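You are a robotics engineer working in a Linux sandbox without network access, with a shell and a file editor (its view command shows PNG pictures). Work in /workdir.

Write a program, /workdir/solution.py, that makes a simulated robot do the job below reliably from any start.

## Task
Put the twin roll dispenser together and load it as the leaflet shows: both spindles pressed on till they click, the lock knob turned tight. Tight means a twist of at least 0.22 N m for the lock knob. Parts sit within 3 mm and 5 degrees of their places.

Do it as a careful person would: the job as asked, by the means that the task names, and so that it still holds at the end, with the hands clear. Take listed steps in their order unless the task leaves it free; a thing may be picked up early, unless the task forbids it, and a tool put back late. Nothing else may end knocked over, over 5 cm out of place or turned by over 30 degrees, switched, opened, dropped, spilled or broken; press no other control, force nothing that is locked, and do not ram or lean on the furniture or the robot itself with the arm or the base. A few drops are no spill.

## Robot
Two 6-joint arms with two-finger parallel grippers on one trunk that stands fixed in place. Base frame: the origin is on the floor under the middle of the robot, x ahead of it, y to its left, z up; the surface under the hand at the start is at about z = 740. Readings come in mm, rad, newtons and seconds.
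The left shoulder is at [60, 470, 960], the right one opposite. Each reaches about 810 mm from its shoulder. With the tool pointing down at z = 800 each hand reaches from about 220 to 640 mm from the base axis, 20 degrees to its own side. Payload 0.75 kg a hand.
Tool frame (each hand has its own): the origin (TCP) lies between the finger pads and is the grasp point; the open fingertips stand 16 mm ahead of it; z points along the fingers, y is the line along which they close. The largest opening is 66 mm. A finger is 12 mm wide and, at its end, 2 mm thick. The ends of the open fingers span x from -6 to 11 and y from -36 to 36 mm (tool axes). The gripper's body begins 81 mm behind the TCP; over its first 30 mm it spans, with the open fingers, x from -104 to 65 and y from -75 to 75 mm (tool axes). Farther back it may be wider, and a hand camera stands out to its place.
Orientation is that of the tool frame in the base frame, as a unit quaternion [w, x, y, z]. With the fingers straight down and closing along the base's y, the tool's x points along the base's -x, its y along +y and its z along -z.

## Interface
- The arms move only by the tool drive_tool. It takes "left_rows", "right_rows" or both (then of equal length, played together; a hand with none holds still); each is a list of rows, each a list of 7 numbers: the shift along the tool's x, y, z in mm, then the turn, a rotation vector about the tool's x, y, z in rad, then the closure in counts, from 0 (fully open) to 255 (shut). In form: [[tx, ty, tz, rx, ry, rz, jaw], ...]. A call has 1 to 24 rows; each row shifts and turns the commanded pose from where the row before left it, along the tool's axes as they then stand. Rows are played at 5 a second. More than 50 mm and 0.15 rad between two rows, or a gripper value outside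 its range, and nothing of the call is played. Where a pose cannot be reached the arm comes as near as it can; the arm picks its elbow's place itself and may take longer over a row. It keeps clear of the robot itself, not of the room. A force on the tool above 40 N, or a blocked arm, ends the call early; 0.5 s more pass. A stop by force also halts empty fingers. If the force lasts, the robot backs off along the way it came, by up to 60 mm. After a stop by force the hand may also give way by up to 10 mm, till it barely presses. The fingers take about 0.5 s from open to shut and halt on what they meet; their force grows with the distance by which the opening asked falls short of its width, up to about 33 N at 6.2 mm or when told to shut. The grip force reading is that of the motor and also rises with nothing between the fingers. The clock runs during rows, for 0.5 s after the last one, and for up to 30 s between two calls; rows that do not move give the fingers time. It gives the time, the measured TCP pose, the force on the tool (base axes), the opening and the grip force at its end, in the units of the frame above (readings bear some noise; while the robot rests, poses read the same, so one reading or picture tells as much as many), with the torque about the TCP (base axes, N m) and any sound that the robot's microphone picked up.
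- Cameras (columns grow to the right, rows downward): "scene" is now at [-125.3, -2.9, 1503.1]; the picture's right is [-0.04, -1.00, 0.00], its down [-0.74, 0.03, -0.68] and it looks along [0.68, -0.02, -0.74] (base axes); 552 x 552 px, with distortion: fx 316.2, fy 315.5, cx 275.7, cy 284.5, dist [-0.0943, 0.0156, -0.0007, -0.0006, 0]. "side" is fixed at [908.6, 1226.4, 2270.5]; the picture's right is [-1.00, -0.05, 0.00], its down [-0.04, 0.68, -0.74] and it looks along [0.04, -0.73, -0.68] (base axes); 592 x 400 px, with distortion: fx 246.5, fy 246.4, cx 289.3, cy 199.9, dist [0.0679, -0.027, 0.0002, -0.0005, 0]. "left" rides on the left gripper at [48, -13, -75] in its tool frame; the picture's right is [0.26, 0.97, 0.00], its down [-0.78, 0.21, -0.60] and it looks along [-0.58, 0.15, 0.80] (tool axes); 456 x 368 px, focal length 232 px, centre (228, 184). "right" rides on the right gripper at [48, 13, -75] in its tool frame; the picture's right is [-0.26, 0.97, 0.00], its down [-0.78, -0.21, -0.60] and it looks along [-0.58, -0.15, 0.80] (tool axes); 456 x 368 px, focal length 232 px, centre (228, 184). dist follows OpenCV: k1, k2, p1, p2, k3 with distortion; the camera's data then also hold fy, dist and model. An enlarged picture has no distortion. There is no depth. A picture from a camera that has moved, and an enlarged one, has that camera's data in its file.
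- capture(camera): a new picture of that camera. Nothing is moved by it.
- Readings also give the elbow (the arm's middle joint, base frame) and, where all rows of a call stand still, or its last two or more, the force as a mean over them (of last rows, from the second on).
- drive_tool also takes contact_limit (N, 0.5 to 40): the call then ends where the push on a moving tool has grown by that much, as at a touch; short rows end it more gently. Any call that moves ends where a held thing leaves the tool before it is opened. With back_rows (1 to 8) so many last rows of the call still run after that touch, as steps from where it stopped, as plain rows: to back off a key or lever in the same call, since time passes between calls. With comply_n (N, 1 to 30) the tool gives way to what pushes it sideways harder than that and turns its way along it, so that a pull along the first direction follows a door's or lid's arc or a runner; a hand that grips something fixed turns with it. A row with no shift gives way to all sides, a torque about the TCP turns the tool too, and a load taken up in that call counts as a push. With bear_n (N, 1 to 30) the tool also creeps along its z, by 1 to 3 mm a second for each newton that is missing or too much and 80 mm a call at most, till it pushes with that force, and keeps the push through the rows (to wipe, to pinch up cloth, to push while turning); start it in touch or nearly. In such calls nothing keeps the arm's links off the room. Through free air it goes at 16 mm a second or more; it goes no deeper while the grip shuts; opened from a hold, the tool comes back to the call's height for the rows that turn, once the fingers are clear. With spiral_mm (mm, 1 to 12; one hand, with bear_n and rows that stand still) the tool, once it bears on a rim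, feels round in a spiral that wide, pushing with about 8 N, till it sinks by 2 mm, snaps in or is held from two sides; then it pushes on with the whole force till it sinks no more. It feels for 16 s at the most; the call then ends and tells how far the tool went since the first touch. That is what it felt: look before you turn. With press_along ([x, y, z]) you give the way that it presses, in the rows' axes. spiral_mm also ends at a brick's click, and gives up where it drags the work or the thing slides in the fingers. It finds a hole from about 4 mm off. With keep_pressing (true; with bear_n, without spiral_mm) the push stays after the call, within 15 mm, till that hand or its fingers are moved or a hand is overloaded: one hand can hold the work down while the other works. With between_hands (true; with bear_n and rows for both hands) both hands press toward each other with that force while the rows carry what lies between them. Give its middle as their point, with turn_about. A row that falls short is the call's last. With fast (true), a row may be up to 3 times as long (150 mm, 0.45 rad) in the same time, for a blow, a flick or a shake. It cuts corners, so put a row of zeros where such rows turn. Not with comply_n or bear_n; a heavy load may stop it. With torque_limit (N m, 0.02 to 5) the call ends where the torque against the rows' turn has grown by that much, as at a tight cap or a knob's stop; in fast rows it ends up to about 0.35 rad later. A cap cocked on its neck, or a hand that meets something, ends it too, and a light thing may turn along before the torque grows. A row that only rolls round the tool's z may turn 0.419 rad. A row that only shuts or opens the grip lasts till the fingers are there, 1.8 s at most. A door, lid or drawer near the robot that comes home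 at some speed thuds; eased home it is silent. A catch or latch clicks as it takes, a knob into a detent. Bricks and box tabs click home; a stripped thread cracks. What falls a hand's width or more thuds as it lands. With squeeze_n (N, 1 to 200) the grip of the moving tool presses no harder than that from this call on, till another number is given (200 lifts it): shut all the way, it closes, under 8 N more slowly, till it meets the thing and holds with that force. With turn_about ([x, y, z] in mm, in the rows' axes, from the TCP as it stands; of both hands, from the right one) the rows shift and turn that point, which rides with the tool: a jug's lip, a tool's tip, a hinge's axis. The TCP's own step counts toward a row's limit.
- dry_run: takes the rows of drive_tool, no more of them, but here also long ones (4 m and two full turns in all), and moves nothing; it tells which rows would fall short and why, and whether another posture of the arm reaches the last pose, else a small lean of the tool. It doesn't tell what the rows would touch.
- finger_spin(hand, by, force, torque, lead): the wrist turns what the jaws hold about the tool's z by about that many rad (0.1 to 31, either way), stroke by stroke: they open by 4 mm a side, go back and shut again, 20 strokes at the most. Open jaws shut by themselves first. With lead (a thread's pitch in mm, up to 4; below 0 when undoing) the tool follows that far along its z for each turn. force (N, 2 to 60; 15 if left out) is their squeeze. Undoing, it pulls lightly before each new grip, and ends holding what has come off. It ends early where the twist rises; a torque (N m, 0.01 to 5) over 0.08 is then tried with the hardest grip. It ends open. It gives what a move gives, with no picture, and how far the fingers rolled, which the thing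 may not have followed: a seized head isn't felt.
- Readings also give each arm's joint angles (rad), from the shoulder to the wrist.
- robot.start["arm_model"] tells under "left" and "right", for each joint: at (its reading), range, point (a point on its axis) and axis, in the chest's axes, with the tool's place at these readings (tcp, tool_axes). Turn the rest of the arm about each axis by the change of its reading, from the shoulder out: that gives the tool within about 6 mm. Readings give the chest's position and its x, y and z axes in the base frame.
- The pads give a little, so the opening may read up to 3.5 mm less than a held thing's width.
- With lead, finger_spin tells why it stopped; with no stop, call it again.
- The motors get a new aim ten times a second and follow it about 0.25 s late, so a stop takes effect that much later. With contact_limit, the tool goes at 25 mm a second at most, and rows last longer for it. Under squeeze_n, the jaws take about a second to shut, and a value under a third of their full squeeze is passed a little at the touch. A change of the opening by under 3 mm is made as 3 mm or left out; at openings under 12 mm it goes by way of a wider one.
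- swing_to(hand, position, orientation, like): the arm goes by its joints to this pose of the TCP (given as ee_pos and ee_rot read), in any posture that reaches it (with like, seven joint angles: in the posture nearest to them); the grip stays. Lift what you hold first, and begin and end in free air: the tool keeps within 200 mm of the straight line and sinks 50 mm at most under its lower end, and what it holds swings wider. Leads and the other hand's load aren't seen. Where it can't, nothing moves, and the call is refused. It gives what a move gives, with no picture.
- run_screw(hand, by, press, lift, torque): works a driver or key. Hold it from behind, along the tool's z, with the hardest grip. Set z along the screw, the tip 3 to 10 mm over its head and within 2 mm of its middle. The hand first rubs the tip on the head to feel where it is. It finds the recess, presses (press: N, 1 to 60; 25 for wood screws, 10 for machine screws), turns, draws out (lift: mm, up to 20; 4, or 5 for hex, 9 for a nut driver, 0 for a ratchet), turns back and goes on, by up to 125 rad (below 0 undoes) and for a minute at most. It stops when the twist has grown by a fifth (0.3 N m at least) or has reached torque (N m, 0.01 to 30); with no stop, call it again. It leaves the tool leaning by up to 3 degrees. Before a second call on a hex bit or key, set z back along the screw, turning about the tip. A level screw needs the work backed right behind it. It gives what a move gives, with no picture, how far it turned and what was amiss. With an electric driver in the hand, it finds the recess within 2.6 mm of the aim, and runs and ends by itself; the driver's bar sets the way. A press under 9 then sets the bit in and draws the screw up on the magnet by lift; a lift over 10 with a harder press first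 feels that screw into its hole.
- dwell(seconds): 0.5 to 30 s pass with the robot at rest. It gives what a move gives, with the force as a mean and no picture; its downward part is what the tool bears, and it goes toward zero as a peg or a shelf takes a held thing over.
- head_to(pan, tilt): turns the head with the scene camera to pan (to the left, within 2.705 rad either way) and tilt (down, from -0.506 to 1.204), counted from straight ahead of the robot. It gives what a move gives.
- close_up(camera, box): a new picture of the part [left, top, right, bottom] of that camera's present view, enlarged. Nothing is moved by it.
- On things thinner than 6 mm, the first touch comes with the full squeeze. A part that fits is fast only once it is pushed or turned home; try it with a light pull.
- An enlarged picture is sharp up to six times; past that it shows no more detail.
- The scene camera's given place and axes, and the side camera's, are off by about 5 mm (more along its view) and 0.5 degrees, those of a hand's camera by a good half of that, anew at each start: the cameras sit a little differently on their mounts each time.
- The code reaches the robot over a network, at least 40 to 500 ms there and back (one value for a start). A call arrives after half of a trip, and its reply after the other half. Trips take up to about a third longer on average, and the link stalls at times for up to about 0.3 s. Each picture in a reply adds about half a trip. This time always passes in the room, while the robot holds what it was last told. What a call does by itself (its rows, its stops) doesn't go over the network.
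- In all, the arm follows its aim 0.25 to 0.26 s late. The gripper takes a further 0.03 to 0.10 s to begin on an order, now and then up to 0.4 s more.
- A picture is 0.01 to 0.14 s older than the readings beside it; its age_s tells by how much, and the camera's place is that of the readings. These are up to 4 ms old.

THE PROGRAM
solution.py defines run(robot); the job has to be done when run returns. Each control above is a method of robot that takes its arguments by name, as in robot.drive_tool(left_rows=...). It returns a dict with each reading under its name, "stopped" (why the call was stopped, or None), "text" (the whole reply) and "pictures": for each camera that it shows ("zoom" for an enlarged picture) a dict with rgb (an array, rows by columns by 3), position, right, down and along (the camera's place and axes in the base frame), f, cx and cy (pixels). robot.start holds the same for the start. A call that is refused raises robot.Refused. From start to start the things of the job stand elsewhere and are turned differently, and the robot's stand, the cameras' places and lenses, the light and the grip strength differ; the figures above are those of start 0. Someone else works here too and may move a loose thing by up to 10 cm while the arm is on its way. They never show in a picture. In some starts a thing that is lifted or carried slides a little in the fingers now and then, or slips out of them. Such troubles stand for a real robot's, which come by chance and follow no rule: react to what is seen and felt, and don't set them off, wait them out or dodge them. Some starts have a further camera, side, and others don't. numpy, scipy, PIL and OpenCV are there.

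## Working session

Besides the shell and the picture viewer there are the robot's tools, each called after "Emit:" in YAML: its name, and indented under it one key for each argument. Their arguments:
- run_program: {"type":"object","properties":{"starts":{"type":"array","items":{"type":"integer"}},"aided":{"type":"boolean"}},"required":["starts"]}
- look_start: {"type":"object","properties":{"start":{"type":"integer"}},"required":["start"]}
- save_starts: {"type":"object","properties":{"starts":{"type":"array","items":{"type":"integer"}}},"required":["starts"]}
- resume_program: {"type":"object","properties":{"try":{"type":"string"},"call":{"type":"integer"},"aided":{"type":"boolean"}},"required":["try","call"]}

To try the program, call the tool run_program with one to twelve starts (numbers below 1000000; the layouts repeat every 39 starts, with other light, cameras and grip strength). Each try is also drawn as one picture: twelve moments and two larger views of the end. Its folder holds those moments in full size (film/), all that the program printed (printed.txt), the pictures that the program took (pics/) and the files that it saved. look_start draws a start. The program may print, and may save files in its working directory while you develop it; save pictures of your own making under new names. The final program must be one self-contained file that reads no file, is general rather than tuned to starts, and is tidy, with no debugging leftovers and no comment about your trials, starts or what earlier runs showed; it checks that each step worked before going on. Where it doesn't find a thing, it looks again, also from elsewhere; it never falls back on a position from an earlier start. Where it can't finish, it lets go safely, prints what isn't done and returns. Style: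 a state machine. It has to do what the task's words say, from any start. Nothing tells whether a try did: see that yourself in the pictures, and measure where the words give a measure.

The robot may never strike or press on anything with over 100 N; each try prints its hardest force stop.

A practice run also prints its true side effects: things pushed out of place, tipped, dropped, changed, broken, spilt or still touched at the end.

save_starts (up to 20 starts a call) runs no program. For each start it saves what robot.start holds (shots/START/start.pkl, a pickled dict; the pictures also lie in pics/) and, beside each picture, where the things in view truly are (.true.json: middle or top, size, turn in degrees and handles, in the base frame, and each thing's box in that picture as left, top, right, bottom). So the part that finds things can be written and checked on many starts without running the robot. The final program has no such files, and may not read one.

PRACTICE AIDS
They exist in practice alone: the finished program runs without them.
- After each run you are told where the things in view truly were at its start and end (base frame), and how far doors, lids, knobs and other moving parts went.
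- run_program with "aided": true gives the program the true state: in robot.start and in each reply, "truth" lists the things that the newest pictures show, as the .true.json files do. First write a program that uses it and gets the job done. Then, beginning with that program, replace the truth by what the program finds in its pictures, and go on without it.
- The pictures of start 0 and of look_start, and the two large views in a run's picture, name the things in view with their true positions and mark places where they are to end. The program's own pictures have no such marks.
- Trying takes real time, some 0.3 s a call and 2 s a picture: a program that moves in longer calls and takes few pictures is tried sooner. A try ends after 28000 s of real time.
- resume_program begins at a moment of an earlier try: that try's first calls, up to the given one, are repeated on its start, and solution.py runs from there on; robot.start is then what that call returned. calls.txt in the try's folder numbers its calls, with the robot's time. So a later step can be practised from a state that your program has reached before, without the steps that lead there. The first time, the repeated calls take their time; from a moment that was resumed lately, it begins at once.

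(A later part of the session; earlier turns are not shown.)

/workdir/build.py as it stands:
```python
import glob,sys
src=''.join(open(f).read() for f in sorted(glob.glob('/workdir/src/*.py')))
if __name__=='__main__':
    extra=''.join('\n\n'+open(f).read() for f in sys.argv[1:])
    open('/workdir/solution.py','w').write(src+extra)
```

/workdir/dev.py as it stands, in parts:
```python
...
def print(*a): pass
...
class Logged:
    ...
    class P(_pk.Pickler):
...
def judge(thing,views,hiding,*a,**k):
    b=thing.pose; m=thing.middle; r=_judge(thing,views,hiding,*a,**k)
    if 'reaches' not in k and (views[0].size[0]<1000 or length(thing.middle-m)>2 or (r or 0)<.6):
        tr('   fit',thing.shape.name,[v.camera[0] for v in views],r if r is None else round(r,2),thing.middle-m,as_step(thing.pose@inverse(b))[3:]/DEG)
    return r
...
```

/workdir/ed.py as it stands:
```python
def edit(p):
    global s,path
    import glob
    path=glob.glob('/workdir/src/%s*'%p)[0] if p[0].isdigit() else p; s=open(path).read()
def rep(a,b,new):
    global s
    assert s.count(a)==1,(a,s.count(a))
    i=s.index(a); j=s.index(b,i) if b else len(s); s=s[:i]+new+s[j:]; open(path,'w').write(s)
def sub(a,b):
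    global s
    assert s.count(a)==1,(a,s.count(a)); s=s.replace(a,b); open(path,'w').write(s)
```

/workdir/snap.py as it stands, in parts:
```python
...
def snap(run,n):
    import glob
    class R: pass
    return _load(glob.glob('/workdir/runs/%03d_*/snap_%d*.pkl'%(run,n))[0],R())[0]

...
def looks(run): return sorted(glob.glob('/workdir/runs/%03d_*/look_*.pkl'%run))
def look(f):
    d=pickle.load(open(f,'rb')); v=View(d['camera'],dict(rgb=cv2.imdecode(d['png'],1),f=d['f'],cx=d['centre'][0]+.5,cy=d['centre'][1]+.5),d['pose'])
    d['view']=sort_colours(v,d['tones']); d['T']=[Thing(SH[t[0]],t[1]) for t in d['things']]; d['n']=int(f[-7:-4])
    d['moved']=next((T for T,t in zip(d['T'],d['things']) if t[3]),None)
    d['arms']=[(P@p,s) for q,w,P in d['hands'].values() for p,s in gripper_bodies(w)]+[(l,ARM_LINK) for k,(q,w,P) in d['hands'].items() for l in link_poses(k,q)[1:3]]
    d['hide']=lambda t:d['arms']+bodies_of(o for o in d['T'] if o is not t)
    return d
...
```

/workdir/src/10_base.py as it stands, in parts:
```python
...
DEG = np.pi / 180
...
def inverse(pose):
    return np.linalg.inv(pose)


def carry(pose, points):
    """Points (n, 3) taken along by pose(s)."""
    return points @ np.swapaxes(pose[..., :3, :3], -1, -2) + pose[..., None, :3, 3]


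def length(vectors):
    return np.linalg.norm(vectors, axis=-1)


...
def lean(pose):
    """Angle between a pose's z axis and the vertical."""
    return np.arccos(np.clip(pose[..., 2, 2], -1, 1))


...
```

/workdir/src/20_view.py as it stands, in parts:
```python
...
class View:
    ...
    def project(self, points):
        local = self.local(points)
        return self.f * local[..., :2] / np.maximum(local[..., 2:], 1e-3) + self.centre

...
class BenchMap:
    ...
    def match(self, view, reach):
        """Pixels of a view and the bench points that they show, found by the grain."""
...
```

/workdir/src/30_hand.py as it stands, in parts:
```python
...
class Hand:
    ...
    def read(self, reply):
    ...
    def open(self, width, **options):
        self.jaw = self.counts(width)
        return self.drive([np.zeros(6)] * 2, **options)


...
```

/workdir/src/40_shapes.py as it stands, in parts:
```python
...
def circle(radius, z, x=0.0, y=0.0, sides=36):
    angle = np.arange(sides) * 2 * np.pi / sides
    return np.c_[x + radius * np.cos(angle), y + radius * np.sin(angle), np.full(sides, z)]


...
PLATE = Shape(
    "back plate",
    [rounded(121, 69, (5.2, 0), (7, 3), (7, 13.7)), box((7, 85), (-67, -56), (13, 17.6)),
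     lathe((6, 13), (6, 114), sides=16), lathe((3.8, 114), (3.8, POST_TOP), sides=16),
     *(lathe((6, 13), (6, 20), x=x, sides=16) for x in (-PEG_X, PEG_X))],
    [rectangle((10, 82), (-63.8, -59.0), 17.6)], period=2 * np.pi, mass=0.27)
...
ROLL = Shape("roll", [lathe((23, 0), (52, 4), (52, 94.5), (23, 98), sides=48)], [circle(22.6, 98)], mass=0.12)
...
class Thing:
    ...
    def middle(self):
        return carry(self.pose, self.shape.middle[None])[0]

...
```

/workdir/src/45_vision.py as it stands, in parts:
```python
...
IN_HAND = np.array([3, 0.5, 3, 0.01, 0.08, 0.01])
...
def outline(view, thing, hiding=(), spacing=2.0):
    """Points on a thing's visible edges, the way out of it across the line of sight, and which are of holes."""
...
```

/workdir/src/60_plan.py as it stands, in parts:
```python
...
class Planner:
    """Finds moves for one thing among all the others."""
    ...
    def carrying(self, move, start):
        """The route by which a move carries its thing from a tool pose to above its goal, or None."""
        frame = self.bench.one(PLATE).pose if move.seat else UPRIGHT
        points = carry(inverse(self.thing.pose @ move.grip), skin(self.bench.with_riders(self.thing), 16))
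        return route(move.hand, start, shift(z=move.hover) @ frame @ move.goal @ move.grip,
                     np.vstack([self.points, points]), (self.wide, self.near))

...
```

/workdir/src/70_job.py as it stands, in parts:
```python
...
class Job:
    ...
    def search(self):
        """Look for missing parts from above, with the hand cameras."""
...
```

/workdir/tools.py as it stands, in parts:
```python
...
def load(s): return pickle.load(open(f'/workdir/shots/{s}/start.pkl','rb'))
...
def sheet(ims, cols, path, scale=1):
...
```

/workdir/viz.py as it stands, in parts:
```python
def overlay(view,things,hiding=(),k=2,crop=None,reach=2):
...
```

Emit:
run_program:
  starts: [0,8,27]
  aided: true

```text
start 0: the program ran to its end; ended at 724 s after 475 calls; force stops 0; side effects: dp shutter is still touched; dp shutter does not stay where it was left; picture: runs/049_start0/film.png
truly, at the start (base frame, mm): back plate middle [480.0, 0.0, 811.0], turned -90.0 degrees; dispenser cover middle [426.0, -402.0, 805.0], turned -165.0 degrees; shutter middle [309.0, -197.0, 793.0], turned -116.0 degrees; brake ring middle [276.0, 407.0, 745.0], turned 144.0 degrees; pink toilet roll middle [315.0, 21.0, 789.0], turned -73.0 degrees; brake ring middle [300.0, 306.0, 745.0], turned 53.0 degrees; pink toilet roll middle [431.0, 402.0, 789.0], turned 118.0 degrees; lock knob middle [284.0, -88.0, 751.0], turned 50.0 degrees; roll spindle middle [612.0, 71.0, 758.0], turned 84.0 degrees; roll spindle middle [382.0, 224.0, 758.0], turned 175.0 degrees; slotted block middle [309.0, -197.0, 754.0], turned -116.0 degrees
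truly, at the end (base frame, mm): back plate middle [392.0, 45.0, 811.0], turned -52.0 degrees; dispenser cover middle [426.0, -402.0, 805.0], turned -165.0 degrees; shutter middle [596.0, -555.0, 819.0], turned 63.0 degrees; brake ring middle [353.0, 94.0, 749.0], turned 48.0 degrees; pink toilet roll middle [429.0, -5.0, 803.0], turned 59.0 degrees; brake ring middle [432.0, -5.0, 749.0], turned 31.0 degrees; pink toilet roll middle [353.0, 97.0, 803.0], turned -8.0 degrees; lock knob middle [276.0, -34.0, 751.0], turned 89.0 degrees; roll spindle middle [353.0, 94.0, 796.0], turned -178.0 degrees; roll spindle middle [431.0, -5.0, 796.0], turned -37.0 degrees; four pack middle [855.0, -570.0, 791.0], turned -88.0 degrees
TROUBLE there is no way to fit the shutter
TROUBLE there is no way to fit the shutter
TROUBLE there is no way to fit the shutter
TROUBLE there is no way to fit the shutter
end 475 calls 724s sim 640s real seated 6

start 8: the program ran to its end; ended at 1324 s after 651 calls; force stops 0; side effects: none; picture: runs/049_start8/film.png
truly, at the start (base frame, mm): back plate middle [538.0, -211.0, 811.0], turned 81.0 degrees; dispenser cover middle [523.0, -522.0, 805.0], turned 97.0 degrees; shutter middle [355.0, -356.0, 793.0], turned -87.0 degrees; brake ring middle [368.0, 192.0, 745.0], turned -138.0 degrees; pink toilet roll middle [475.0, 47.0, 789.0], turned -161.0 degrees; brake ring middle [294.0, -8.0, 745.0], turned 168.0 degrees; pink toilet roll middle [489.0, 244.0, 789.0], turned 107.0 degrees; lock knob middle [286.0, -388.0, 751.0], turned -46.0 degrees; roll spindle middle [342.0, 319.0, 758.0], turned -118.0 degrees; roll spindle middle [360.0, -237.0, 758.0], turned 149.0 degrees; slotted block middle [355.0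, -356.0, 754.0], turned -87.0 degrees; dispenser leaflet middle [782.0, -220.0, 873.0], turned -83.0 degrees
truly, at the end (base frame, mm): back plate middle [345.0, 15.0, 811.0], turned -89.0 degrees; dispenser cover middle [345.0, 15.0, 809.0], turned -89.0 degrees; shutter middle [284.0, -31.0, 789.0], turned -90.0 degrees; brake ring middle [344.0, 78.0, 749.0], turned 103.0 degrees; pink toilet roll middle [344.0, 76.0, 803.0], turned 82.0 degrees; brake ring middle [346.0, -48.0, 749.0], turned -131.0 degrees; pink toilet roll middle [347.0, -48.0, 803.0], turned 155.0 degrees; lock knob middle [345.0, 15.0, 886.0], turned -116.0 degrees; roll spindle middle [344.0, 78.0, 796.0], turned 31.0 degrees; roll spindle middle [346.0, -48.0, 796.0], turned 15.0 degrees; slotted block middle [353.0, -356.0, 754.0], turned -88.0 degrees
end 651 calls 1319s sim 1021s real seated 9

start 27: the program ran to its end; ended at 1104 s after 687 calls; force stops 0; side effects: none; picture: runs/049_start27/film.png
truly, at the start (base frame, mm): back plate middle [459.0, -49.0, 811.0], turned -107.0 degrees; dispenser cover middle [650.0, -396.0, 805.0], turned -167.0 degrees; shutter middle [434.0, -288.0, 793.0], turned -69.0 degrees; brake ring middle [384.0, 374.0, 745.0], turned 25.0 degrees; pink toilet roll middle [476.0, 184.0, 789.0], turned -172.0 degrees; brake ring middle [619.0, 199.0, 745.0], turned 174.0 degrees; pink toilet roll middle [610.0, 357.0, 789.0], turned -30.0 degrees; lock knob middle [301.0, -391.0, 751.0], turned 178.0 degrees; roll spindle middle [289.0, -5.0, 758.0], turned -130.0 degrees; roll spindle middle [276.0, 143.0, 758.0], turned -125.0 degrees; slotted block middle [434.0, -288.0, 754.0], turned -69.0 degrees
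truly, at the end (base frame, mm): back plate middle [344.0, 23.0, 811.0], turned -81.0 degrees; dispenser cover middle [344.0, 22.0, 809.0], turned -81.0 degrees; shutter middle [288.0, -33.0, 789.0], turned -81.0 degrees; brake ring middle [334.0, 85.0, 749.0], turned -71.0 degrees; pink toilet roll middle [336.0, 85.0, 803.0], turned 165.0 degrees; brake ring middle [354.0, -39.0, 749.0], turned -88.0 degrees; pink toilet roll middle [355.0, -38.0, 803.0], turned -96.0 degrees; lock knob middle [344.0, 23.0, 886.0], turned 8.0 degrees; roll spindle middle [334.0, 85.0, 796.0], turned 173.0 degrees; roll spindle middle [354.0, -40.0, 796.0], turned -21.0 degrees
TROUBLE the cover does not drop into the plate's rim
end 687 calls 1102s sim 941s real seated 9
```

```bash
cd /workdir && grep -v '^    \|fit \|survey\|check\|choose\|transport\|release' runs/049_start0/trace.txt | cut -c1-150 | awk '!s[$0]++' | head -90
```

```text
0 0s calibrate
58 67s approach back plate left spot [585. 315.] cost 21.7 pitch 30->30 rise 0
61 82s grip
70 99s align
74 103s lower
85 119s approach spindle left seat cost 1.6 pitch 28->64 rise 0
88 131s grip
95 146s align
102 152s enter
105 157s press
   ! 109  heard: snap
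120 177s approach spindle left spot [394.   600.03] cost 6.7 pitch 28->28 rise 0
123 190s grip
134 213s align
137 217s align
141 221s lower
153 236s approach spindle left seat cost 1.2 pitch 45->44 rise 0
156 247s grip
163 261s align
170 266s enter
173 272s press
   ! 175  heard: snap
186 286s approach brake ring left seat cost 0.4 pitch 10->10 rise 9
189 298s grip
196 313s align
202 316s enter
204 320s lower
224 351s approach brake ring left seat cost 0.7 pitch 19->19 rise 9
227 362s grip
235 381s align
244 390s enter
246 393s lower
265 420s approach roll left seat cost 0.6 pitch 0->0 rise 16
268 433s grip
274 447s align
285 459s enter
286 461s lower
302 483s approach back plate left spot [390.  45.] cost 3.5 pitch 0->0 rise 0
305 494s grip
316 518s align
319 520s lower
330 536s approach roll left seat cost 0.6 pitch 0->0 rise 16
333 545s grip
339 559s align
346 565s enter
348 569s lower
366 596s approach shutter right seat cost 1.0 pitch 20->20 rise 0
369 607s grip
376 622s align
378 622s recover
384 630s recover
389 636s recover
394 640s recover
399 646s recover
404 650s recover
409 656s recover
414 660s recover
419 665s recover
424 670s recover
429 675s recover
434 680s recover
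439 685s recover
444 690s recover
449 694s recover
454 699s recover
459 704s recover
464 709s recover
469 714s recover
474 719s give_up
end 475 calls 724s sim 640s real seated 6
```

View /workdir/runs/049_start0/film.png

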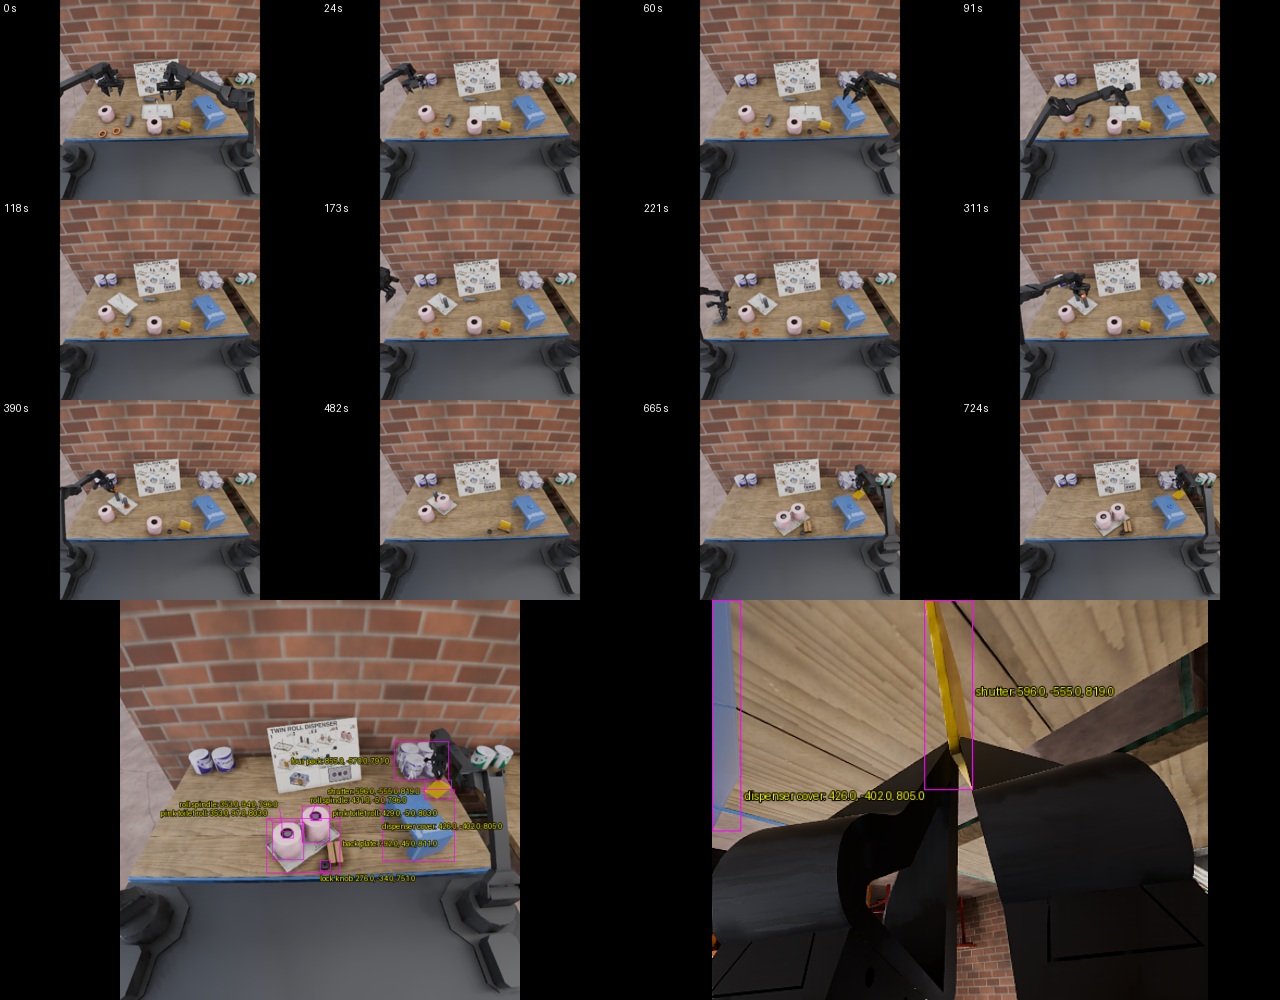

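```bash
cd /workdir && awk '/^366 /,/^384 /' runs/049_start0/trace.txt | cut -c1-170; sed -n '/^367 /,/^380 /p' runs/049_start0/calls.log | cut -c1-200; ls runs/049_start0/v_3[67]*; ls runs/049_start0/film; python3 sh.py 49_start0 300 3 v_368 v_369 v_377 v_378 2>&1 | tail -1; cat sh.py
```

```text
366 596s choose
366 596s approach shutter right seat cost 1.0 pitch 20->20 rise 0
   fit shutter ['r'] 0.98 [-0.24 -0.34 -0.  ] [-0.04 -0.09  0.07]
369 607s grip
    w 2.80
374 615s transport
376 622s align
   fit back plate ['r', 's'] 0.81 [-0.03 -0.03  0.  ] [ 0.    0.   -0.04]
   fit shutter ['r', 's'] 0.40 [-4.49  5.73 -3.64] [8.08 6.89 0.7 ]
   fit shutter ['r', 's'] 0.29 [-5.76  5.31 -4.01] [6.81 6.84 0.2 ]
   fit shutter ['r', 's'] 0.82 [ -1.68   2.61 -12.25] [6.68 4.98 0.67]
    align rel [-27.    1.1 107.2] [ 0.4 20.3  0.4] F [-5.08, -11.64, -2.96] w 2.80
378 622s choose
TROUBLE there is no way to fit the shutter
378 622s recover
378 622s survey
   fit lock knob ['s'] 0.18 [ 4.52 -3.41  0.  ] [ 0.    0.   -7.76]
384 630s check
367 604.4 drive_tool right {} p[362.1, -328.0, 932.3] F[-0.2, 1.2, 2.7] w11.8 g0.0  
368 607.2 drive_tool right {} p[295.4, -216.6, 889.4] F[0.2, 0.1, 3.4] w11.8 g0.2  
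370 609.0 drive_tool right {} p[294.1, -217.7, 877.9] F[0.5, -0.2, 2.9] w11.8 g0.2  
371 610.8 drive_tool right {} p[292.3, -216.0, 857.2] F[-0.4, 1.4, 2.2] w11.8 g0.0  
372 612.4 drive_tool right {} p[293.3, -217.7, 842.1] F[1.8, 1.9, 3.7] w11.8 g0.1  
373 613.8 drive_tool right {} p[294.1, -217.2, 838.2] F[1.1, 1.3, 2.3] w11.8 g0.1  
374 614.8 drive_tool right {'squeeze_n': 200.0} p[294.1, -217.4, 838.1] F[0.0, 1.4, 2.9] w2.8 g32.8  
375 620.3 drive_tool right {} p[355.6, -26.6, 947.0] F[-4.6, -9.3, -1.9] w2.8 g32.8  
376 622.3 drive_tool right {} p[353.8, 0.6, 954.3] F[-6.0, -12.0, -3.2] w2.8 g33.1  
379 628.8 drive_tool right {} p[606.7, -517.7, 898.8] F[-8.2, -0.3, 0.4] w2.8 g32.9  
380 630.4 drive_tool right {} p[609.3, -546.3, 884.3] F[-12.7, -0.5, -1.0] w2.8 g33.0  
runs/049_start0/v_366_scene.jpg
runs/049_start0/v_369_right.jpg
runs/049_start0/v_377_right.jpg
runs/049_start0/v_378_scene.jpg
00_0s.png
01_24s.png
02_60s.png
03_91s.png
04_118s.png
05_173s.png
06_221s.png
07_311s.png
08_390s.png
09_482s.png
10_665s.png
11_724s.png
ValueError: invalid literal for int() with base 10: '49_start0'
import sys,glob; from tools import *
# sh.py RUN scale cols names...
d=glob.glob('/workdir/runs/%03d_*'%int(sys.argv[1]))[0]
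ims=[im(sorted(glob.glob(d+'/'+n+'*'))[0]) for n in sys.argv[4:]]
H=int(sys.argv[2]); sheet([cv2.resize(i,(i.shape[1]*H//i.shape[0],H),interpolation=cv2.INTER_AREA) for i in ims],int(sys.argv[3]),'/workdir/tmp/a.png')
```

```bash
cd /workdir && cat > sh.py <<'EOF'
import sys,glob; from tools import *
# sh.py RUN[_START] height cols names...
a=sys.argv[1].split('_'); d=glob.glob('/workdir/runs/%03d_start%s'%(int(a[0]),a[1] if len(a)>1 else '*'))[0]
ims=[im(sorted(glob.glob(d+'/'+n+'*'))[0]) for n in sys.argv[4:]]
H=int(sys.argv[2]); sheet([cv2.resize(i,(i.shape[1]*H//i.shape[0],H),interpolation=cv2.INTER_AREA) for i in ims],int(sys.argv[3]),'/workdir/tmp/a.png')
EOF
python3 sh.py 49_0 400 3 v_369 v_377 v_378
```

```text
(no output)
```

View /workdir/tmp/a.png

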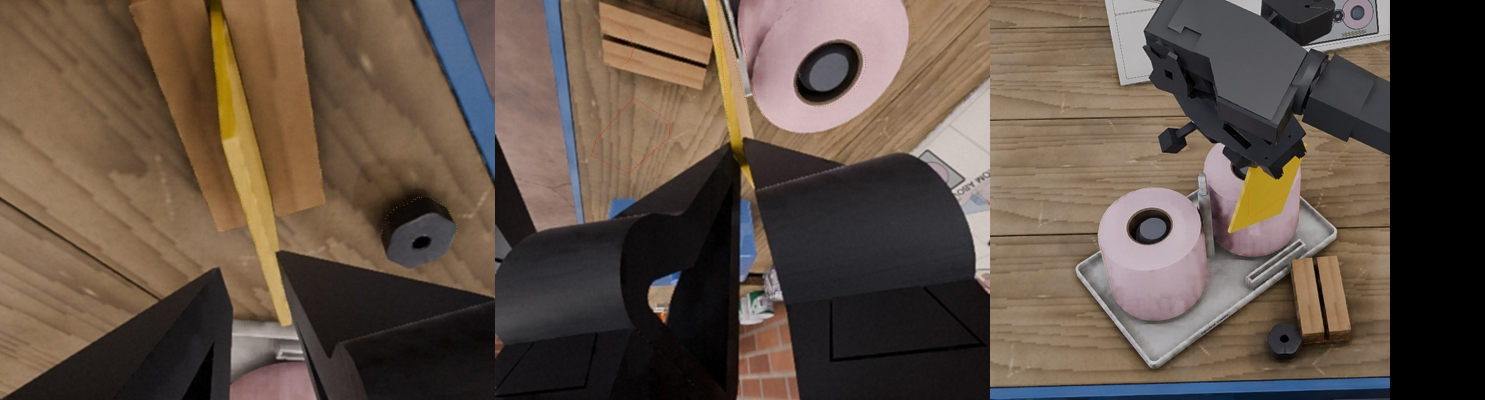

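```bash
cd /workdir && cat snap.py; cat > t1.py <<'EOF'
exec(open('snap.py').read())
EOF
ls runs/049_start0/snap_37*
```

```text
import build,sys,os
_cwd=os.getcwd(); os.chdir('/workdir/tmp')
exec(build.src+open('/workdir/dev.py').read()); os.chdir(_cwd); print=sys_print
def snap(run,n):
    import glob
    class R: pass
    return _load(glob.glob('/workdir/runs/%03d_*/snap_%d*.pkl'%(run,n))[0],R())[0]

import glob,pickle
SH={s.name:s for s in (PLATE,SPINDLE,RING,ROLL,SHUTTER,BLOCK,COVER,KNOB)}
def looks(run): return sorted(glob.glob('/workdir/runs/%03d_*/look_*.pkl'%run))
def look(f):
    d=pickle.load(open(f,'rb')); v=View(d['camera'],dict(rgb=cv2.imdecode(d['png'],1),f=d['f'],cx=d['centre'][0]+.5,cy=d['centre'][1]+.5),d['pose'])
    d['view']=sort_colours(v,d['tones']); d['T']=[Thing(SH[t[0]],t[1]) for t in d['things']]; d['n']=int(f[-7:-4])
    d['moved']=next((T for T,t in zip(d['T'],d['things']) if t[3]),None)
    d['arms']=[(P@p,s) for q,w,P in d['hands'].values() for p,s in gripper_bodies(w)]+[(l,ARM_LINK) for k,(q,w,P) in d['hands'].items() for l in link_poses(k,q)[1:3]]
    d['hide']=lambda t:d['arms']+bodies_of(o for o in d['T'] if o is not t)
    return d
__all__=[k for k in globals() if not k.startswith('__')]
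runs/049_start0/snap_374_transport.pkl
runs/049_start0/snap_376_align.pkl
runs/049_start0/snap_378_choose.pkl
runs/049_start0/snap_378_recover.pkl
runs/049_start0/snap_378_survey.pkl
```

```bash
cd /workdir && python3 - <<'EOF'
from ed import *
edit('snap.py')
sub("def snap(run,n):","def snap(run,n,start='*'):")
sub("'/workdir/runs/%03d_*/snap_%d*.pkl'%(run,n)","'/workdir/runs/%03d_start%s/snap_%s_*.pkl'%(run,start,n)")
sub("def looks(run): return sorted(glob.glob('/workdir/runs/%03d_*/look_*.pkl'%run))","def looks(run,start='*'): return sorted(glob.glob('/workdir/runs/%03d_start%s/look_*.pkl'%(run,start)))")
EOF
cat > t1.py <<'EOF'
from snap import *
J=snap(49,374,0); m=J.move; h=m.hand; m.grip=inverse(m.thing.local)
print([(t.shape.name,t.middle.round(),t.carrier is not None) for t in J.bench.things])
p=Planner(J.rig,J.bench,m.thing).carrying(m,h.pose)
for T in p: print((T@m.thing.local)[:3,3],T[:3,3])
print(inverse(m.thing.local))
EOF
python3 t1.py; ls runs/049_start0/ | grep -v 'snap\|look\|^v_'; sed -n '370,380p' runs/049_start0/calls.txt | cut -c1-200
```

```text
[('cover', array([ 421., -402.,  806.]), False), ('roll', array([350.,  95., 803.]), True), ('roll', array([429.,  -6., 803.]), True), ('slotted block', array([ 305., -198.,  754.]), False), ('shutter', array([ 305., -198.,  793.]), True), ('back plate', array([389.,  45., 812.]), False), ('spindle', array([350.,  95., 796.]), True), ('spindle', array([429.,  -6., 796.]), True), ('brake ring', array([429.,  -6., 749.]), True), ('brake ring', array([350.,  95., 749.]), True), ('lock knob', array([280., -87., 751.]), False)]
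[ 304.8  -197.92  748.  ] [ 293.26 -221.72  837.02]
[ 304.8  -197.92  763.85] [ 293.26 -221.72  852.87]
[ 304.8  -197.92  779.7 ] [ 293.26 -221.72  868.72]
[ 304.8  -197.92  779.7 ] [ 293.26 -221.72  868.72]
[ 307.34 -185.93  780.68] [ 298.11 -209.07  870.14]
[ 309.82 -174.57  781.5 ] [ 302.74 -196.82  871.38]
[ 312.28 -163.79  782.19] [ 307.15 -184.96  872.46]
[ 314.76 -153.57  782.75] [ 311.38 -173.47  873.39]
[ 317.29 -143.89  783.19] [ 315.44 -162.35  874.18]
[ 319.87 -134.72  783.54] [ 319.33 -151.6   874.85]
[ 322.53 -126.02  783.8 ] [ 323.07 -141.2   875.41]
[ 325.27 -117.77  784.  ] [ 326.65 -131.14  875.88]
[ 328.11 -109.94  784.15] [ 330.08 -121.41  876.28]
[ 331.02 -102.5   784.28] [ 333.36 -112.01  876.62]
[334.02 -95.43 784.4 ] [ 336.47 -102.92  876.93]
[337.07 -88.71 784.54] [339.41 -94.14 877.22]
[340.17 -82.32 784.72] [342.16 -85.67 877.5 ]
[343.29 -76.25 784.96] [344.7 -77.5 877.8]
[346.4  -70.47 787.67] [347.02 -69.64 880.53]
[349.48 -64.99 802.09] [349.1  -62.07 894.91]
[352.48 -59.81 829.16] [350.91 -54.81 921.88]
[355.38 -54.91 829.83] [352.43 -47.86 922.38]
[358.13 -50.31 842.74] [353.63 -41.23 935.05]
[360.69 -46.   856.21] [354.5  -34.92 948.21]
[363.03 -42.02 868.07] [354.99 -28.96 959.65]
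[365.09 -38.36 868.52] [355.09 -23.34 959.61]
[366.83 -35.04 867.24] [354.76 -18.1  957.75]
[368.22 -32.08 865.33] [354.   -13.24 955.15]
[369.2  -29.51 864.76] [352.77  -8.78 953.77]
[369.2  -29.51 864.76] [352.77  -8.78 953.77]
[369.2  -29.51 850.45] [352.77  -8.78 939.46]
[369.2  -29.51 836.14] [352.77  -8.78 925.16]
[369.2  -29.51 821.83] [352.77  -8.78 910.85]
[369.2  -29.51 807.52] [352.77  -8.78 896.54]
[369.2  -29.51 793.22] [352.77  -8.78 882.23]
[369.2  -29.51 778.91] [352.77  -8.78 867.92]
[369.2  -29.51 764.6 ] [352.77  -8.78 853.62]
[[ -0.94  -0.     0.35 -26.45]
 [  0.     1.     0.01  -0.2 ]
 [ -0.35   0.01  -0.94  89.02]
 [  0.     0.     0.     1.  ]]
calls.log
calls.txt
film
film.png
map.jpg
pics
printed.txt
solution.py
trace.txt
370 609.0 s drive_tool
371 610.8 s drive_tool
372 612.4 s drive_tool
373 613.8 s drive_tool
374 614.8 s drive_tool
375 620.3 s drive_tool
376 622.3 s drive_tool
377 622.4 s close_up
378 622.7 s close_up
379 628.8 s drive_tool
380 630.4 s drive_tool
```

```bash
cd /workdir && cat > brief.py <<'EOF'
import sys,glob,re
# brief.py RUN [start] : one line per move
for f in sorted(glob.glob('/workdir/runs/%03d_start%s/trace.txt'%(int(sys.argv[1]),sys.argv[2] if len(sys.argv)>2 else '*'))):
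    print('==',f.split('/')[-2]); line=''; st=''; last=''
    for l in open(f):
        l=l.rstrip(); m=re.match(r'(\d+) (\d+)s (\w+)(.*)',l)
        if m:
            st=m[3]
            if st=='approach':
                print(line); line='%s %s'%(m[1],re.sub(r'\s+',' ',m[4]).replace('brake ','').replace('back ','').replace('lock ','').replace(' cost','').replace(' pitch','').replace(' rise 0','').replace('left','L').replace('right','R').replace('spot ','').replace(' seat',''))+':'
            elif st in('search','revisit','give_up','tighten','screw','thread'): line+=' '+{'screw':'s'}.get(st,st)
            elif st=='align' and last=='align': line+=' +'
            last=st
        elif l.startswith(('TROUBLE','Trace','end')): line+=' <<'+l[:70]+'>>'
        elif l.startswith('   !') and 'snap' not in l: line+=' !'+l[4:60]
        elif l.startswith('   fit') and st=='check' and 'plate' not in l and ('cover' not in l or 'cover' in line):
            g=re.search(r"\] (\S+) \[(.*?)\] \[(.*?)\]",l); line+=' chk %s z%.1f t%.1f'%(g[1],float(g[2].split()[2]),max(abs(float(x)) for x in g[3].split()[:2]))
        elif l.startswith('   fit') and st=='align' and not ('plate' in l and 'plate' not in line[:12]) and not ('cover' in l and 'knob' in line):
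            g=re.search(r"\] (\S+) \[(.*?)\] \[(.*?)\]",l); d=sum(float(x)**2 for x in g[2].split())**.5; a=sum(float(x)**2 for x in g[3].split())**.5
            line+=' (%s %.0fmm %.0f°)'%(g[1],d,a)
        elif re.match(r'\s+\d+ p\d+ to',l) and st in('enter','close','slot_in'): line+='.'
    print(line)
EOF
python3 brief.py 49 | cut -c1-220
```

```text
== 049_start0

58  plate L [585. 315.] 21.7 30->30: (0.96 1mm 0°)
85  spindle L 1.6 28->64: (0.77 1mm 0°) (0.77 0mm 0°)... chk 0.84 z-4.6 t0.9
120  spindle L [394. 600.03] 6.7 28->28: (0.44 3mm 7°) (0.23 1mm 2°) (0.44 4mm 5°) (0.21 3mm 5°) (0.21 7mm 9°) (0.49 1mm 1°) (0.31 3mm 6°) (0.50 4mm 11°) (0.24 4mm 6°) (0.22 6mm 7°)
153  spindle L 1.2 45->44: (0.72 0mm 0°) (0.75 0mm 0°)... chk 0.83 z-3.8 t1.1
186  ring L 0.4 10->10 rise 9: (0.81 0mm 1°) (0.90 1mm 0°).. chk None z-1.0 t0.1
224  ring L 0.7 19->19 rise 9: (0.73 0mm 1°) (0.78 1mm 1°).. chk None z0.0 t0.0
265  roll L 0.6 0->0 rise 16: (0.60 2mm 1°) (0.57 7mm 11°) (0.58 10mm 12°) (0.30 9mm 16°) (0.21 2mm 0°) (0.62 0mm 1°). chk 0.79 z0.3 t0.3
302  plate L [390. 45.] 3.5 0->0: (0.94 7mm 0°)
330  roll L 0.6 0->0 rise 16: (0.59 1mm 1°) (0.52 8mm 10°) (0.60 9mm 12°) (0.25 9mm 14°) (0.22 12mm 10°) (0.58 1mm 0°) (0.51 7mm 9°) (0.58 10mm 12°) (0.48 16mm 21°) (0.34 14mm 14°).. chk 0.84 z-2.6 t0.4
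366  shutter R 1.0 20->20: (0.40 8mm 11°) (0.29 9mm 10°) (0.82 13mm 8°) <<TROUBLE there is no way to fit the shutter>> <<TROUBLE there is no way to fit the shutter>> <<TROUBLE there is no way to fit the shutter>> <<TROUB
== 049_start27

58  plate L [525. 480.] 17.5 30->30: (0.91 2mm 0°)
84  spindle L 1.9 21->74: (0.54 1mm 1°) (0.48 7mm 11°) (0.30 5mm 7°) (0.15 7mm 8°) (0.21 6mm 6°) (0.52 1mm 2°) (0.50 4mm 11°) (0.39 7mm 10°) (0.17 2mm 4°) (0.17 6mm 2°) (0.59 1mm 0°) (0.56 6mm 11°) (0.47 6mm 11°) (0.20 3
123  spindle L 3.6 5->95: (0.70 3mm 0°) (0.74 1mm 0°).. chk 0.79 z-3.5 t0.4
159  plate L [345. 15.] 5.2 0->0: (0.95 1mm 0°)
185  ring L 0.4 0->0 rise 9: (0.70 1mm 1°) (0.80 0mm 0°). chk 0.93 z1.4 t0.8
231  ring L 3.7 20->20 rise 9: (0.76 1mm 1°) (0.81 0mm 1°).. chk None z-1.3 t0.5
275  roll L 0.6 0->0 rise 16: (0.83 1mm 1°) (0.73 2mm 0°).. chk 0.90 z-1.0 t0.3
316  roll L 0.8 0->0 rise 16: (0.48 8mm 2°) (0.49 7mm 10°) (0.50 10mm 10°) (0.49 14mm 22°) (0.25 11mm 8°) (0.42 2mm 1°) (0.53 9mm 6°) (0.38 11mm 11°) (0.42 13mm 16°) (0.20 14mm 4°) (0.56 6mm 1°) (0.41 8mm 10°) (0.55 8mm 
371  shutter R 1.0 0->0: (0.97 2mm 0°) (0.92 1mm 0°)...... chk 0.92 z-3.5 t0.3
408  cover R 0.2 20->20: (0.92 2mm 0°) (0.92 0mm 0°) (0.92 0mm 0°).......................... <<TROUBLE the cover does not drop into the plate's rim>> (0.92 6mm 2°) (0.92 0mm 0°).............................. chk 0.96 z0.
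530  knob R 0.8 0->0: (0.77 1mm 1°) (0.77 0mm 0°) (0.79 0mm 0°) thread s s s s s s s ! 634 stopped in row 8 (right hand): the torque grew by t tighten s ! 661 stopped in row 2 (right hand): the torque grew by t tighten c
== 049_start8

58  ring L [420. 510.] 3.0 0->0: (0.87 1mm 1°)
85  roll L [315. 465.] 3.0 0->0: (0.41 3mm 1°) (0.38 9mm 11°) (0.41 8mm 9°) (0.23 6mm 7°) (0.29 14mm 12°)
110  plate R [375. 120.] 19.9 30->30: (0.95 1mm 0°)
135  spindle L 1.3 46->45: (0.74 1mm 0°) (0.76 1mm 0°) (0.75 0mm 0°).... chk 0.83 z-4.3 t1.8
179  plate L [390. 105.] 14.9 0->0: (0.96 0mm 0°)
203  spindle R 2.3 45->45: (0.76 1mm 0°) (0.74 0mm 0°).... chk 0.82 z-5.5 t1.9
240  ring L 0.4 0->0 rise 9: (0.77 1mm 0°) (0.85 0mm 0°).. chk None z0.0 t0.0
280  ring L 0.4 0->0 rise 9: (0.72 0mm 0°) (0.89 0mm 0°).. chk 0.95 z0.4 t0.1
317  plate L [345. 15.] 5.0 0->0: (0.97 1mm 0°)
346  roll L 0.6 0->0 rise 16: (0.53 2mm 0°) (0.52 8mm 12°) (0.49 10mm 10°) (0.32 10mm 15°) (0.28 15mm 10°) (0.52 1mm 1°) (0.46 9mm 12°) (0.48 10mm 11°) (0.31 10mm 12°) (0.27 13mm 9°)... chk 0.86 z-2.2 t0.2
391  roll L 0.8 0->0 rise 16: (0.48 5mm 3°) (0.49 6mm 9°) (0.50 9mm 10°) (0.32 12mm 15°) (0.29 17mm 12°) (0.44 6mm 3°) (0.48 8mm 8°) (0.39 10mm 11°) (0.24 7mm 9°) (0.25 15mm 7°) (0.56 1mm 1°) (0.52 10mm 13°) (0.53 9mm 8°
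439  shutter R 1.0 0->0: (0.95 1mm 0°) (0.93 1mm 0°)...... chk 0.91 z-2.5 t0.2
481  cover R 0.2 20->20: (0.94 1mm 0°) (0.94 0mm 0°)........... chk 0.97 z0.0 t0.0 chk 0.96 z-0.0 t0.1
522  knob R 0.8 0->0: (0.86 1mm 3°) (0.95 0mm 1°) thread s s s s s s s ! 627 stopped in row 7 (right hand): the torque grew by t tighten chk 0.48 z-0.2 t1.8 <<end 651 calls 1319s sim 1021s real seated 9>>
```

```bash
cd /workdir && awk '/^316 /,/^371 /' runs/049_start27/trace.txt | grep -v '^[0-9]*.*\(survey\|check\|choose\)' | cut -c1-130 | head -50; ls runs/049_start27/v_3[2-5]*
```

```text
316 506s approach roll left seat cost 0.8 pitch 0->0 rise 16
   fit roll ['l'] 0.86 [-0.32  0.2   0.  ] [0. 0. 0.]
319 516s grip
    w 29.90
327 529s transport
328 534s align
   fit back plate ['l', 's'] 0.82 [ 0.16 -0.05  0.  ] [ 0.    0.   -0.07]
   fit roll ['l', 's'] 0.48 [ 3.78  4.14 -5.08] [ 1.2  -1.54 -0.01]
   fit roll ['l', 's'] 0.49 [-3.52 -0.61 -5.78] [-5.23  8.48 -0.37]
   fit roll ['l', 's'] 0.50 [7.8  5.66 0.19] [ 5.5  -8.26 -0.4 ]
   fit roll ['l', 's'] 0.49 [-10.6   -5.37  -8.02] [-11.31  18.59  -1.76]
   fit roll ['l', 's'] 0.25 [10.08  4.96  0.7 ] [ 3.69 -6.89  0.07]
   fit back plate ['l', 's'] 0.85 [-0.13 -0.    0.  ] [0.   0.   0.07]
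   fit roll ['l', 's'] 0.42 [ 0.38  1.63 -1.16] [ 1.06 -0.12  0.01]
   fit roll ['l', 's'] 0.53 [-2.28  0.17 -8.78] [-2.81  5.51 -0.09]
   fit roll ['l', 's'] 0.38 [ 7.18  6.52 -4.7 ] [ 6.83 -8.93 -0.53]
   fit roll ['l', 's'] 0.42 [ -7.21  -3.52 -10.79] [-7.94 13.65 -0.89]
   fit roll ['l', 's'] 0.20 [ 9.76  7.34 -5.99] [ 2.57 -3.32 -0.17]
    align rel [-5.  10.3 96.8] [ 5.1  2.6 -0.4] F [7.39, -14.73, 1.12] w 28.80
338 544s transport
339 548s align
   fit back plate ['l', 's'] 0.76 [ 0.05 -0.02  0.  ] [ 0.    0.   -0.05]
   fit roll ['l', 's'] 0.56 [-0.1  -2.75  5.52] [-1.05 -0.76  0.  ]
   fit roll ['l', 's'] 0.41 [-5.68 -5.92 -0.8 ] [-6.99  6.43 -0.23]
   fit roll ['l', 's'] 0.55 [2.34 7.35 0.9 ] [ 6.86 -2.98 -0.77]
   fit roll ['l', 's'] 0.32 [-10.45 -11.5   -2.02] [-13.55  12.3   -1.09]
   fit roll ['l', 's'] 0.21 [ 4.65  2.91 -5.35] [ 2.58 -3.21  0.24]
   fit back plate ['l', 's'] 0.80 [-0.1   0.03  0.  ] [0.   0.   0.09]
   fit roll ['l', 's'] 0.61 [ 0.13 -0.25 -0.44] [-0.3  -0.35  0.  ]
    align rel [  0.7  -0.1 101.9] [ 0.1 -0.  -0.1] F [-6.44, 11.69, -3.37] w 28.80
350 560s enter
    351 p0 to 93 rel [-1.4 -0.7 91.9] [-0.1  0.2  0. ] F [8.05, -14.42, 1.19] w 28.60
    352 p0 to 87 rel [-1.5 -0.6 90.5] [-0.   0.1  0.1] F [0.54, -0.84, -1.86] w 28.60
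    353 p0 to 87 rel [-0.2 -0.2 89.9] [ 0.1 -0.2  0.1] F [0.3, -1.09, 1.81] w 28.80
    354 p5 to 87 rel [ 0.1 -0.1 87.2] [ 0.1 -0.2  0.1] F [0.29, -0.45, 1.13] w 28.60
354 566s lower
    355 p0 to 78 rel [-1.9  0.1 74.1] [-0.1  0.2  0.3] F [2.99, -5.18, 1.33] w 28.60
    356 p0 to 65 rel [-2.3  1.2 64.6] [0.1 0.2 0.2] F [1.38, -2.22, 2.02] w 28.60
    357 p0 to 56 rel [-1.9  1.  55.3] [0.1 0.2 0.3] F [-0.25, 0.62, 0.95] w 28.80
    358 p0 to 46 rel [-2.1  1.  44.1] [0.  0.4 0.1] F [-3.32, 6.95, -0.91] w 28.60
    359 p0 to 35 rel [-1.5  0.5 37. ] [-0.1  0.4  0.2] F [0.5, -1.43, 1.35] w 28.80
    360 p0 to 28 rel [-0.8  0.7 30.5] [0.1 0.3 0.1] F [0.99, -1.17, 1.5] w 28.80
    361 p0 to 22 rel [-1.5  0.  20.2] [0.1 0.3 0.1] F [1.36, -2.67, 1.05] w 28.80
361 579s release
    362 p0 to 20 rel [-1.7  0.4 19.9] [0.2 0.3 0.1] F [-0.54, 1.31, 0.1] w 28.80
   fit back plate ['s'] 0.82 [-0.12  0.03  0.  ] [0.   0.   0.01]
   fit roll ['s'] 0.80 [ 1.01 -2.03 -0.84] [-0.33 -0.13  0.  ]
runs/049_start27/v_329_left.jpg
runs/049_start27/v_330_scene.jpg
runs/049_start27/v_337_left.jpg
runs/049_start27/v_338_scene.jpg
runs/049_start27/v_340_left.jpg
runs/049_start27/v_341_scene.jpg
runs/049_start27/v_347_left.jpg
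runs/049_start27/v_348_scene.jpg
```

```bash
cd /workdir && cat > t1.py <<'EOF'
from snap import *
from tools import sheet
ims=[]
for n in (329,330,347,348):
    d=look('runs/049_start27/look_%03d.pkl'%n); v=d['view']; t=d['moved']
    tr_=[x for x in d['truth'] if 'toilet' in x['name']]; print(n,t.middle,[(x['centre'],x['tilt']) for x in tr_])
    o=overlay(v,[t],d['hide'](t),1)[...,::-1].copy()
    p,out,h=outline(v,t,d['hide'](t))
    for q in v.project(p): cv2.circle(o,tuple(int(a) for a in q),1,(0,255,0),-1)
    ims.append(cv2.resize(o,(o.shape[1]*400//o.shape[0],400)))
sheet(ims,2,'tmp/a.png')
EOF
python3 t1.py
```

```text
329 [348.26 -49.66 942.33] [([342.0, 83.0, 803.0], 0), ([349.0, -43.0, 943.0], 0)]
330 [348.26 -49.66 942.33] [([342.0, 83.0, 803.0], 0), ([349.0, -43.0, 943.0], 0)]
347 [349.63 -47.74 903.95] [([342.0, 83.0, 803.0], 0), ([347.0, -44.0, 906.0], 3)]
348 [349.63 -47.74 903.95] [([342.0, 83.0, 803.0], 0), ([347.0, -44.0, 906.0], 3)]
```

View /workdir/tmp/a.png

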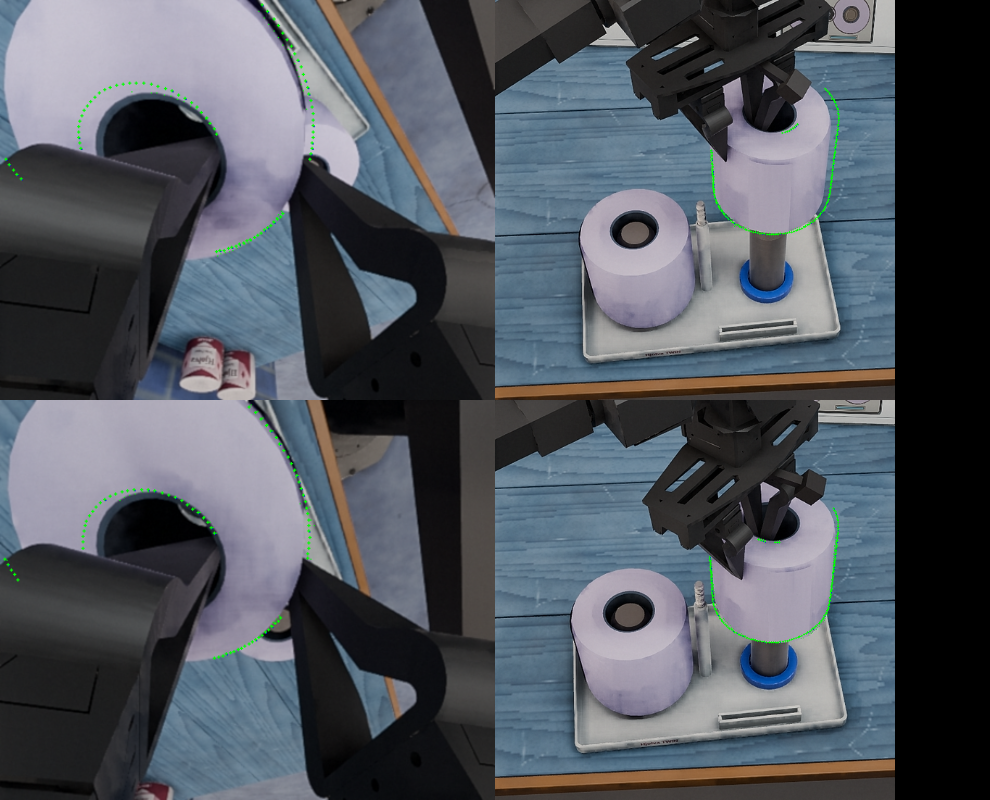

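```bash
cd /workdir && cat > evalhand.py <<'EOF'
from snap import *
import sys
def pairs(runs,shape):
    for r in runs:
        L=looks(r); 
        for a,b in zip(L,L[1:]):
            if int(b[-7:-4])!=int(a[-7:-4])+1: continue
            d=pickle.load(open(a,'rb'))
            if d['state']!='align' or d['camera']=='scene' or not any(t[3] and t[0]==shape.name for t in d['things']): continue
            yield a,look(a),look(b)
def rel_truth(d,thing):
    T=[t for t in d['truth'] or [] if KIND.get(t['name']) is thing.shape]; P=[t for t in d['truth'] if t['name']=='back plate']
    if not T or not P: return None,None
    t=min(T,key=lambda t:length(np.array(t['centre'])-thing.middle)); p=[x for x in d['T'] if x.shape is PLATE][0]
    return (np.array(t['centre'])-P[0]['centre'])+p.middle*[1,1,0]+[0,0,P[0]['centre'][2]],t['tilt']
if __name__=='__main__':
  for f,a,b in pairs([49],ROLL):
    t=b['moved']; side=a['camera']; H=b['hands'][side][2]; tc,tilt=rel_truth(b,t); out=[]
    p0=t.pose
    for sp in (IN_HAND,np.array([3,2.5,3,.05,.08,.01])):
        t.pose=p0; s=judge(t,[a['view'],b['view']],b['hide'](t),sp,frame=H); 
        out.append('%.2f %s t%.1f loc%s'%(s,(t.middle-tc).round(1) if tc is not None else '',lean(t.pose)/DEG,carry(inverse(H)@t.pose,np.array([[0,0,90]]))[0].round(1)))
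    print(f[17:-4],'tilt',tilt,' | '.join(out))
EOF
python3 evalhand.py
```

```text
_start0/look_275 tilt 0 0.60 [-0.4  0.  -0.4] t0.5 loc[ 2.1 35.2  1. ] | 0.62 [-0.3 -0.3 -0.1] t1.2 loc[ 1.9 34.2  0.7]
_start0/look_279 tilt 1 0.62 [-0.4  0.3  0.5] t0.9 loc[ 1.8 34.6  1.3] | 0.63 [-0.4  0.2  0.6] t1.1 loc[ 1.8 34.3  1.2]
_start0/look_340 tilt 0 0.59 [0.2 0.5 0.1] t1.4 loc[ 4.2 35.4  4.9] | 0.61 [0.1 0.3 0.5] t2.1 loc[ 4.  34.8  4.6]
_start0/look_345 tilt 2 0.58 [-0.   0.3  0.4] t0.2 loc[ 4.  34.9  5.2] | 0.58 [-0.1  0.1  0.9] t0.4 loc[ 3.9 34.4  4.8]
_start27/look_288 tilt 0 0.83 [ 1.2  0.4 -0. ] t0.7 loc[ 2.7 35.7  5. ] | 0.85 [0.6 0.2 0.2] t1.6 loc[ 2.8 34.3  4.7]
_start27/look_292 tilt 1 0.73 [ 1.2 -0.2 -0.5] t0.3 loc[ 2.1 35.4  6.3] | 0.74 [ 0.7 -0.3 -0.4] t0.7 loc[ 2.4 34.6  6.1]
_start27/look_329 tilt 0 0.48 [ 2.   2.1 -5.7] t2.0 loc[  0.3 -34.3   7. ] | 0.55 [ 2.4 -0.4 -2.6] t3.5 loc[  1.4 -34.7   3.8]
_start27/look_337 tilt 4 0.42 [-2.2 -0.  -0.3] t0.6 loc[  1.3 -34.7   1. ] | 0.43 [-2.1  1.  -0.6] t1.9 loc[ -0.2 -32.7   1.3]
_start27/look_340 tilt 2 0.57 [ 1.  -0.2 -1.8] t1.0 loc[  2.1 -35.    3.1] | 0.65 [ 3.4  0.9 -3.4] t5.0 loc[  0.3 -33.3   4.6]
_start27/look_347 tilt 3 0.61 [ 1.6  0.7 -2.5] t0.6 loc[  2.1 -35.    3.5] | 0.65 [ 3.1  1.3 -4.2] t3.6 loc[  0.8 -33.6   5.3]
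_start8/look_097 tilt 0 0.41 [-0.5  1.9  2.2] t0.8 loc[  5.1 -34.8   4. ] | 0.53 [ 2.5  6.5 -1.5] t4.7 loc[  3.5 -32.5   7.7]
_start8/look_356 tilt 0 0.53 [ 1.2  0.3 -0.3] t0.2 loc[  3.2 -34.4   4.4] | 0.64 [ 6.7  2.  -3.6] t6.3 loc[  2.2 -33.1   7.9]
_start8/look_361 tilt 0 0.52 [ 1.8  0.4 -0.2] t0.7 loc[  3.3 -33.7   4.3] | 0.64 [ 6.3  1.6 -3.9] t6.2 loc[  2.3 -33.3   8.2]
_start8/look_402 tilt 0 0.48 [ 1.4  2.4 -3. ] t2.7 loc[  1.4 -34.3   7.1] | 0.50 [ 2.6  0.8 -1.4] t4.2 loc[  1.6 -34.4   5.5]
_start8/look_406 tilt 2 0.44 [ 0.4  3.  -3.9] t3.3 loc[  1.7 -33.6   7. ] | 0.44 [ 1.7  3.4 -4.1] t2.0 loc[ -0.5 -33.6   7.2]
_start8/look_409 tilt 2 0.55 [ 0.7  4.  -3.6] t1.2 loc[ -0.2 -33.3   7.5] | 0.53 [ 2.8  3.7 -3.8] t2.2 loc[ -0.5 -33.3   7.6]
```

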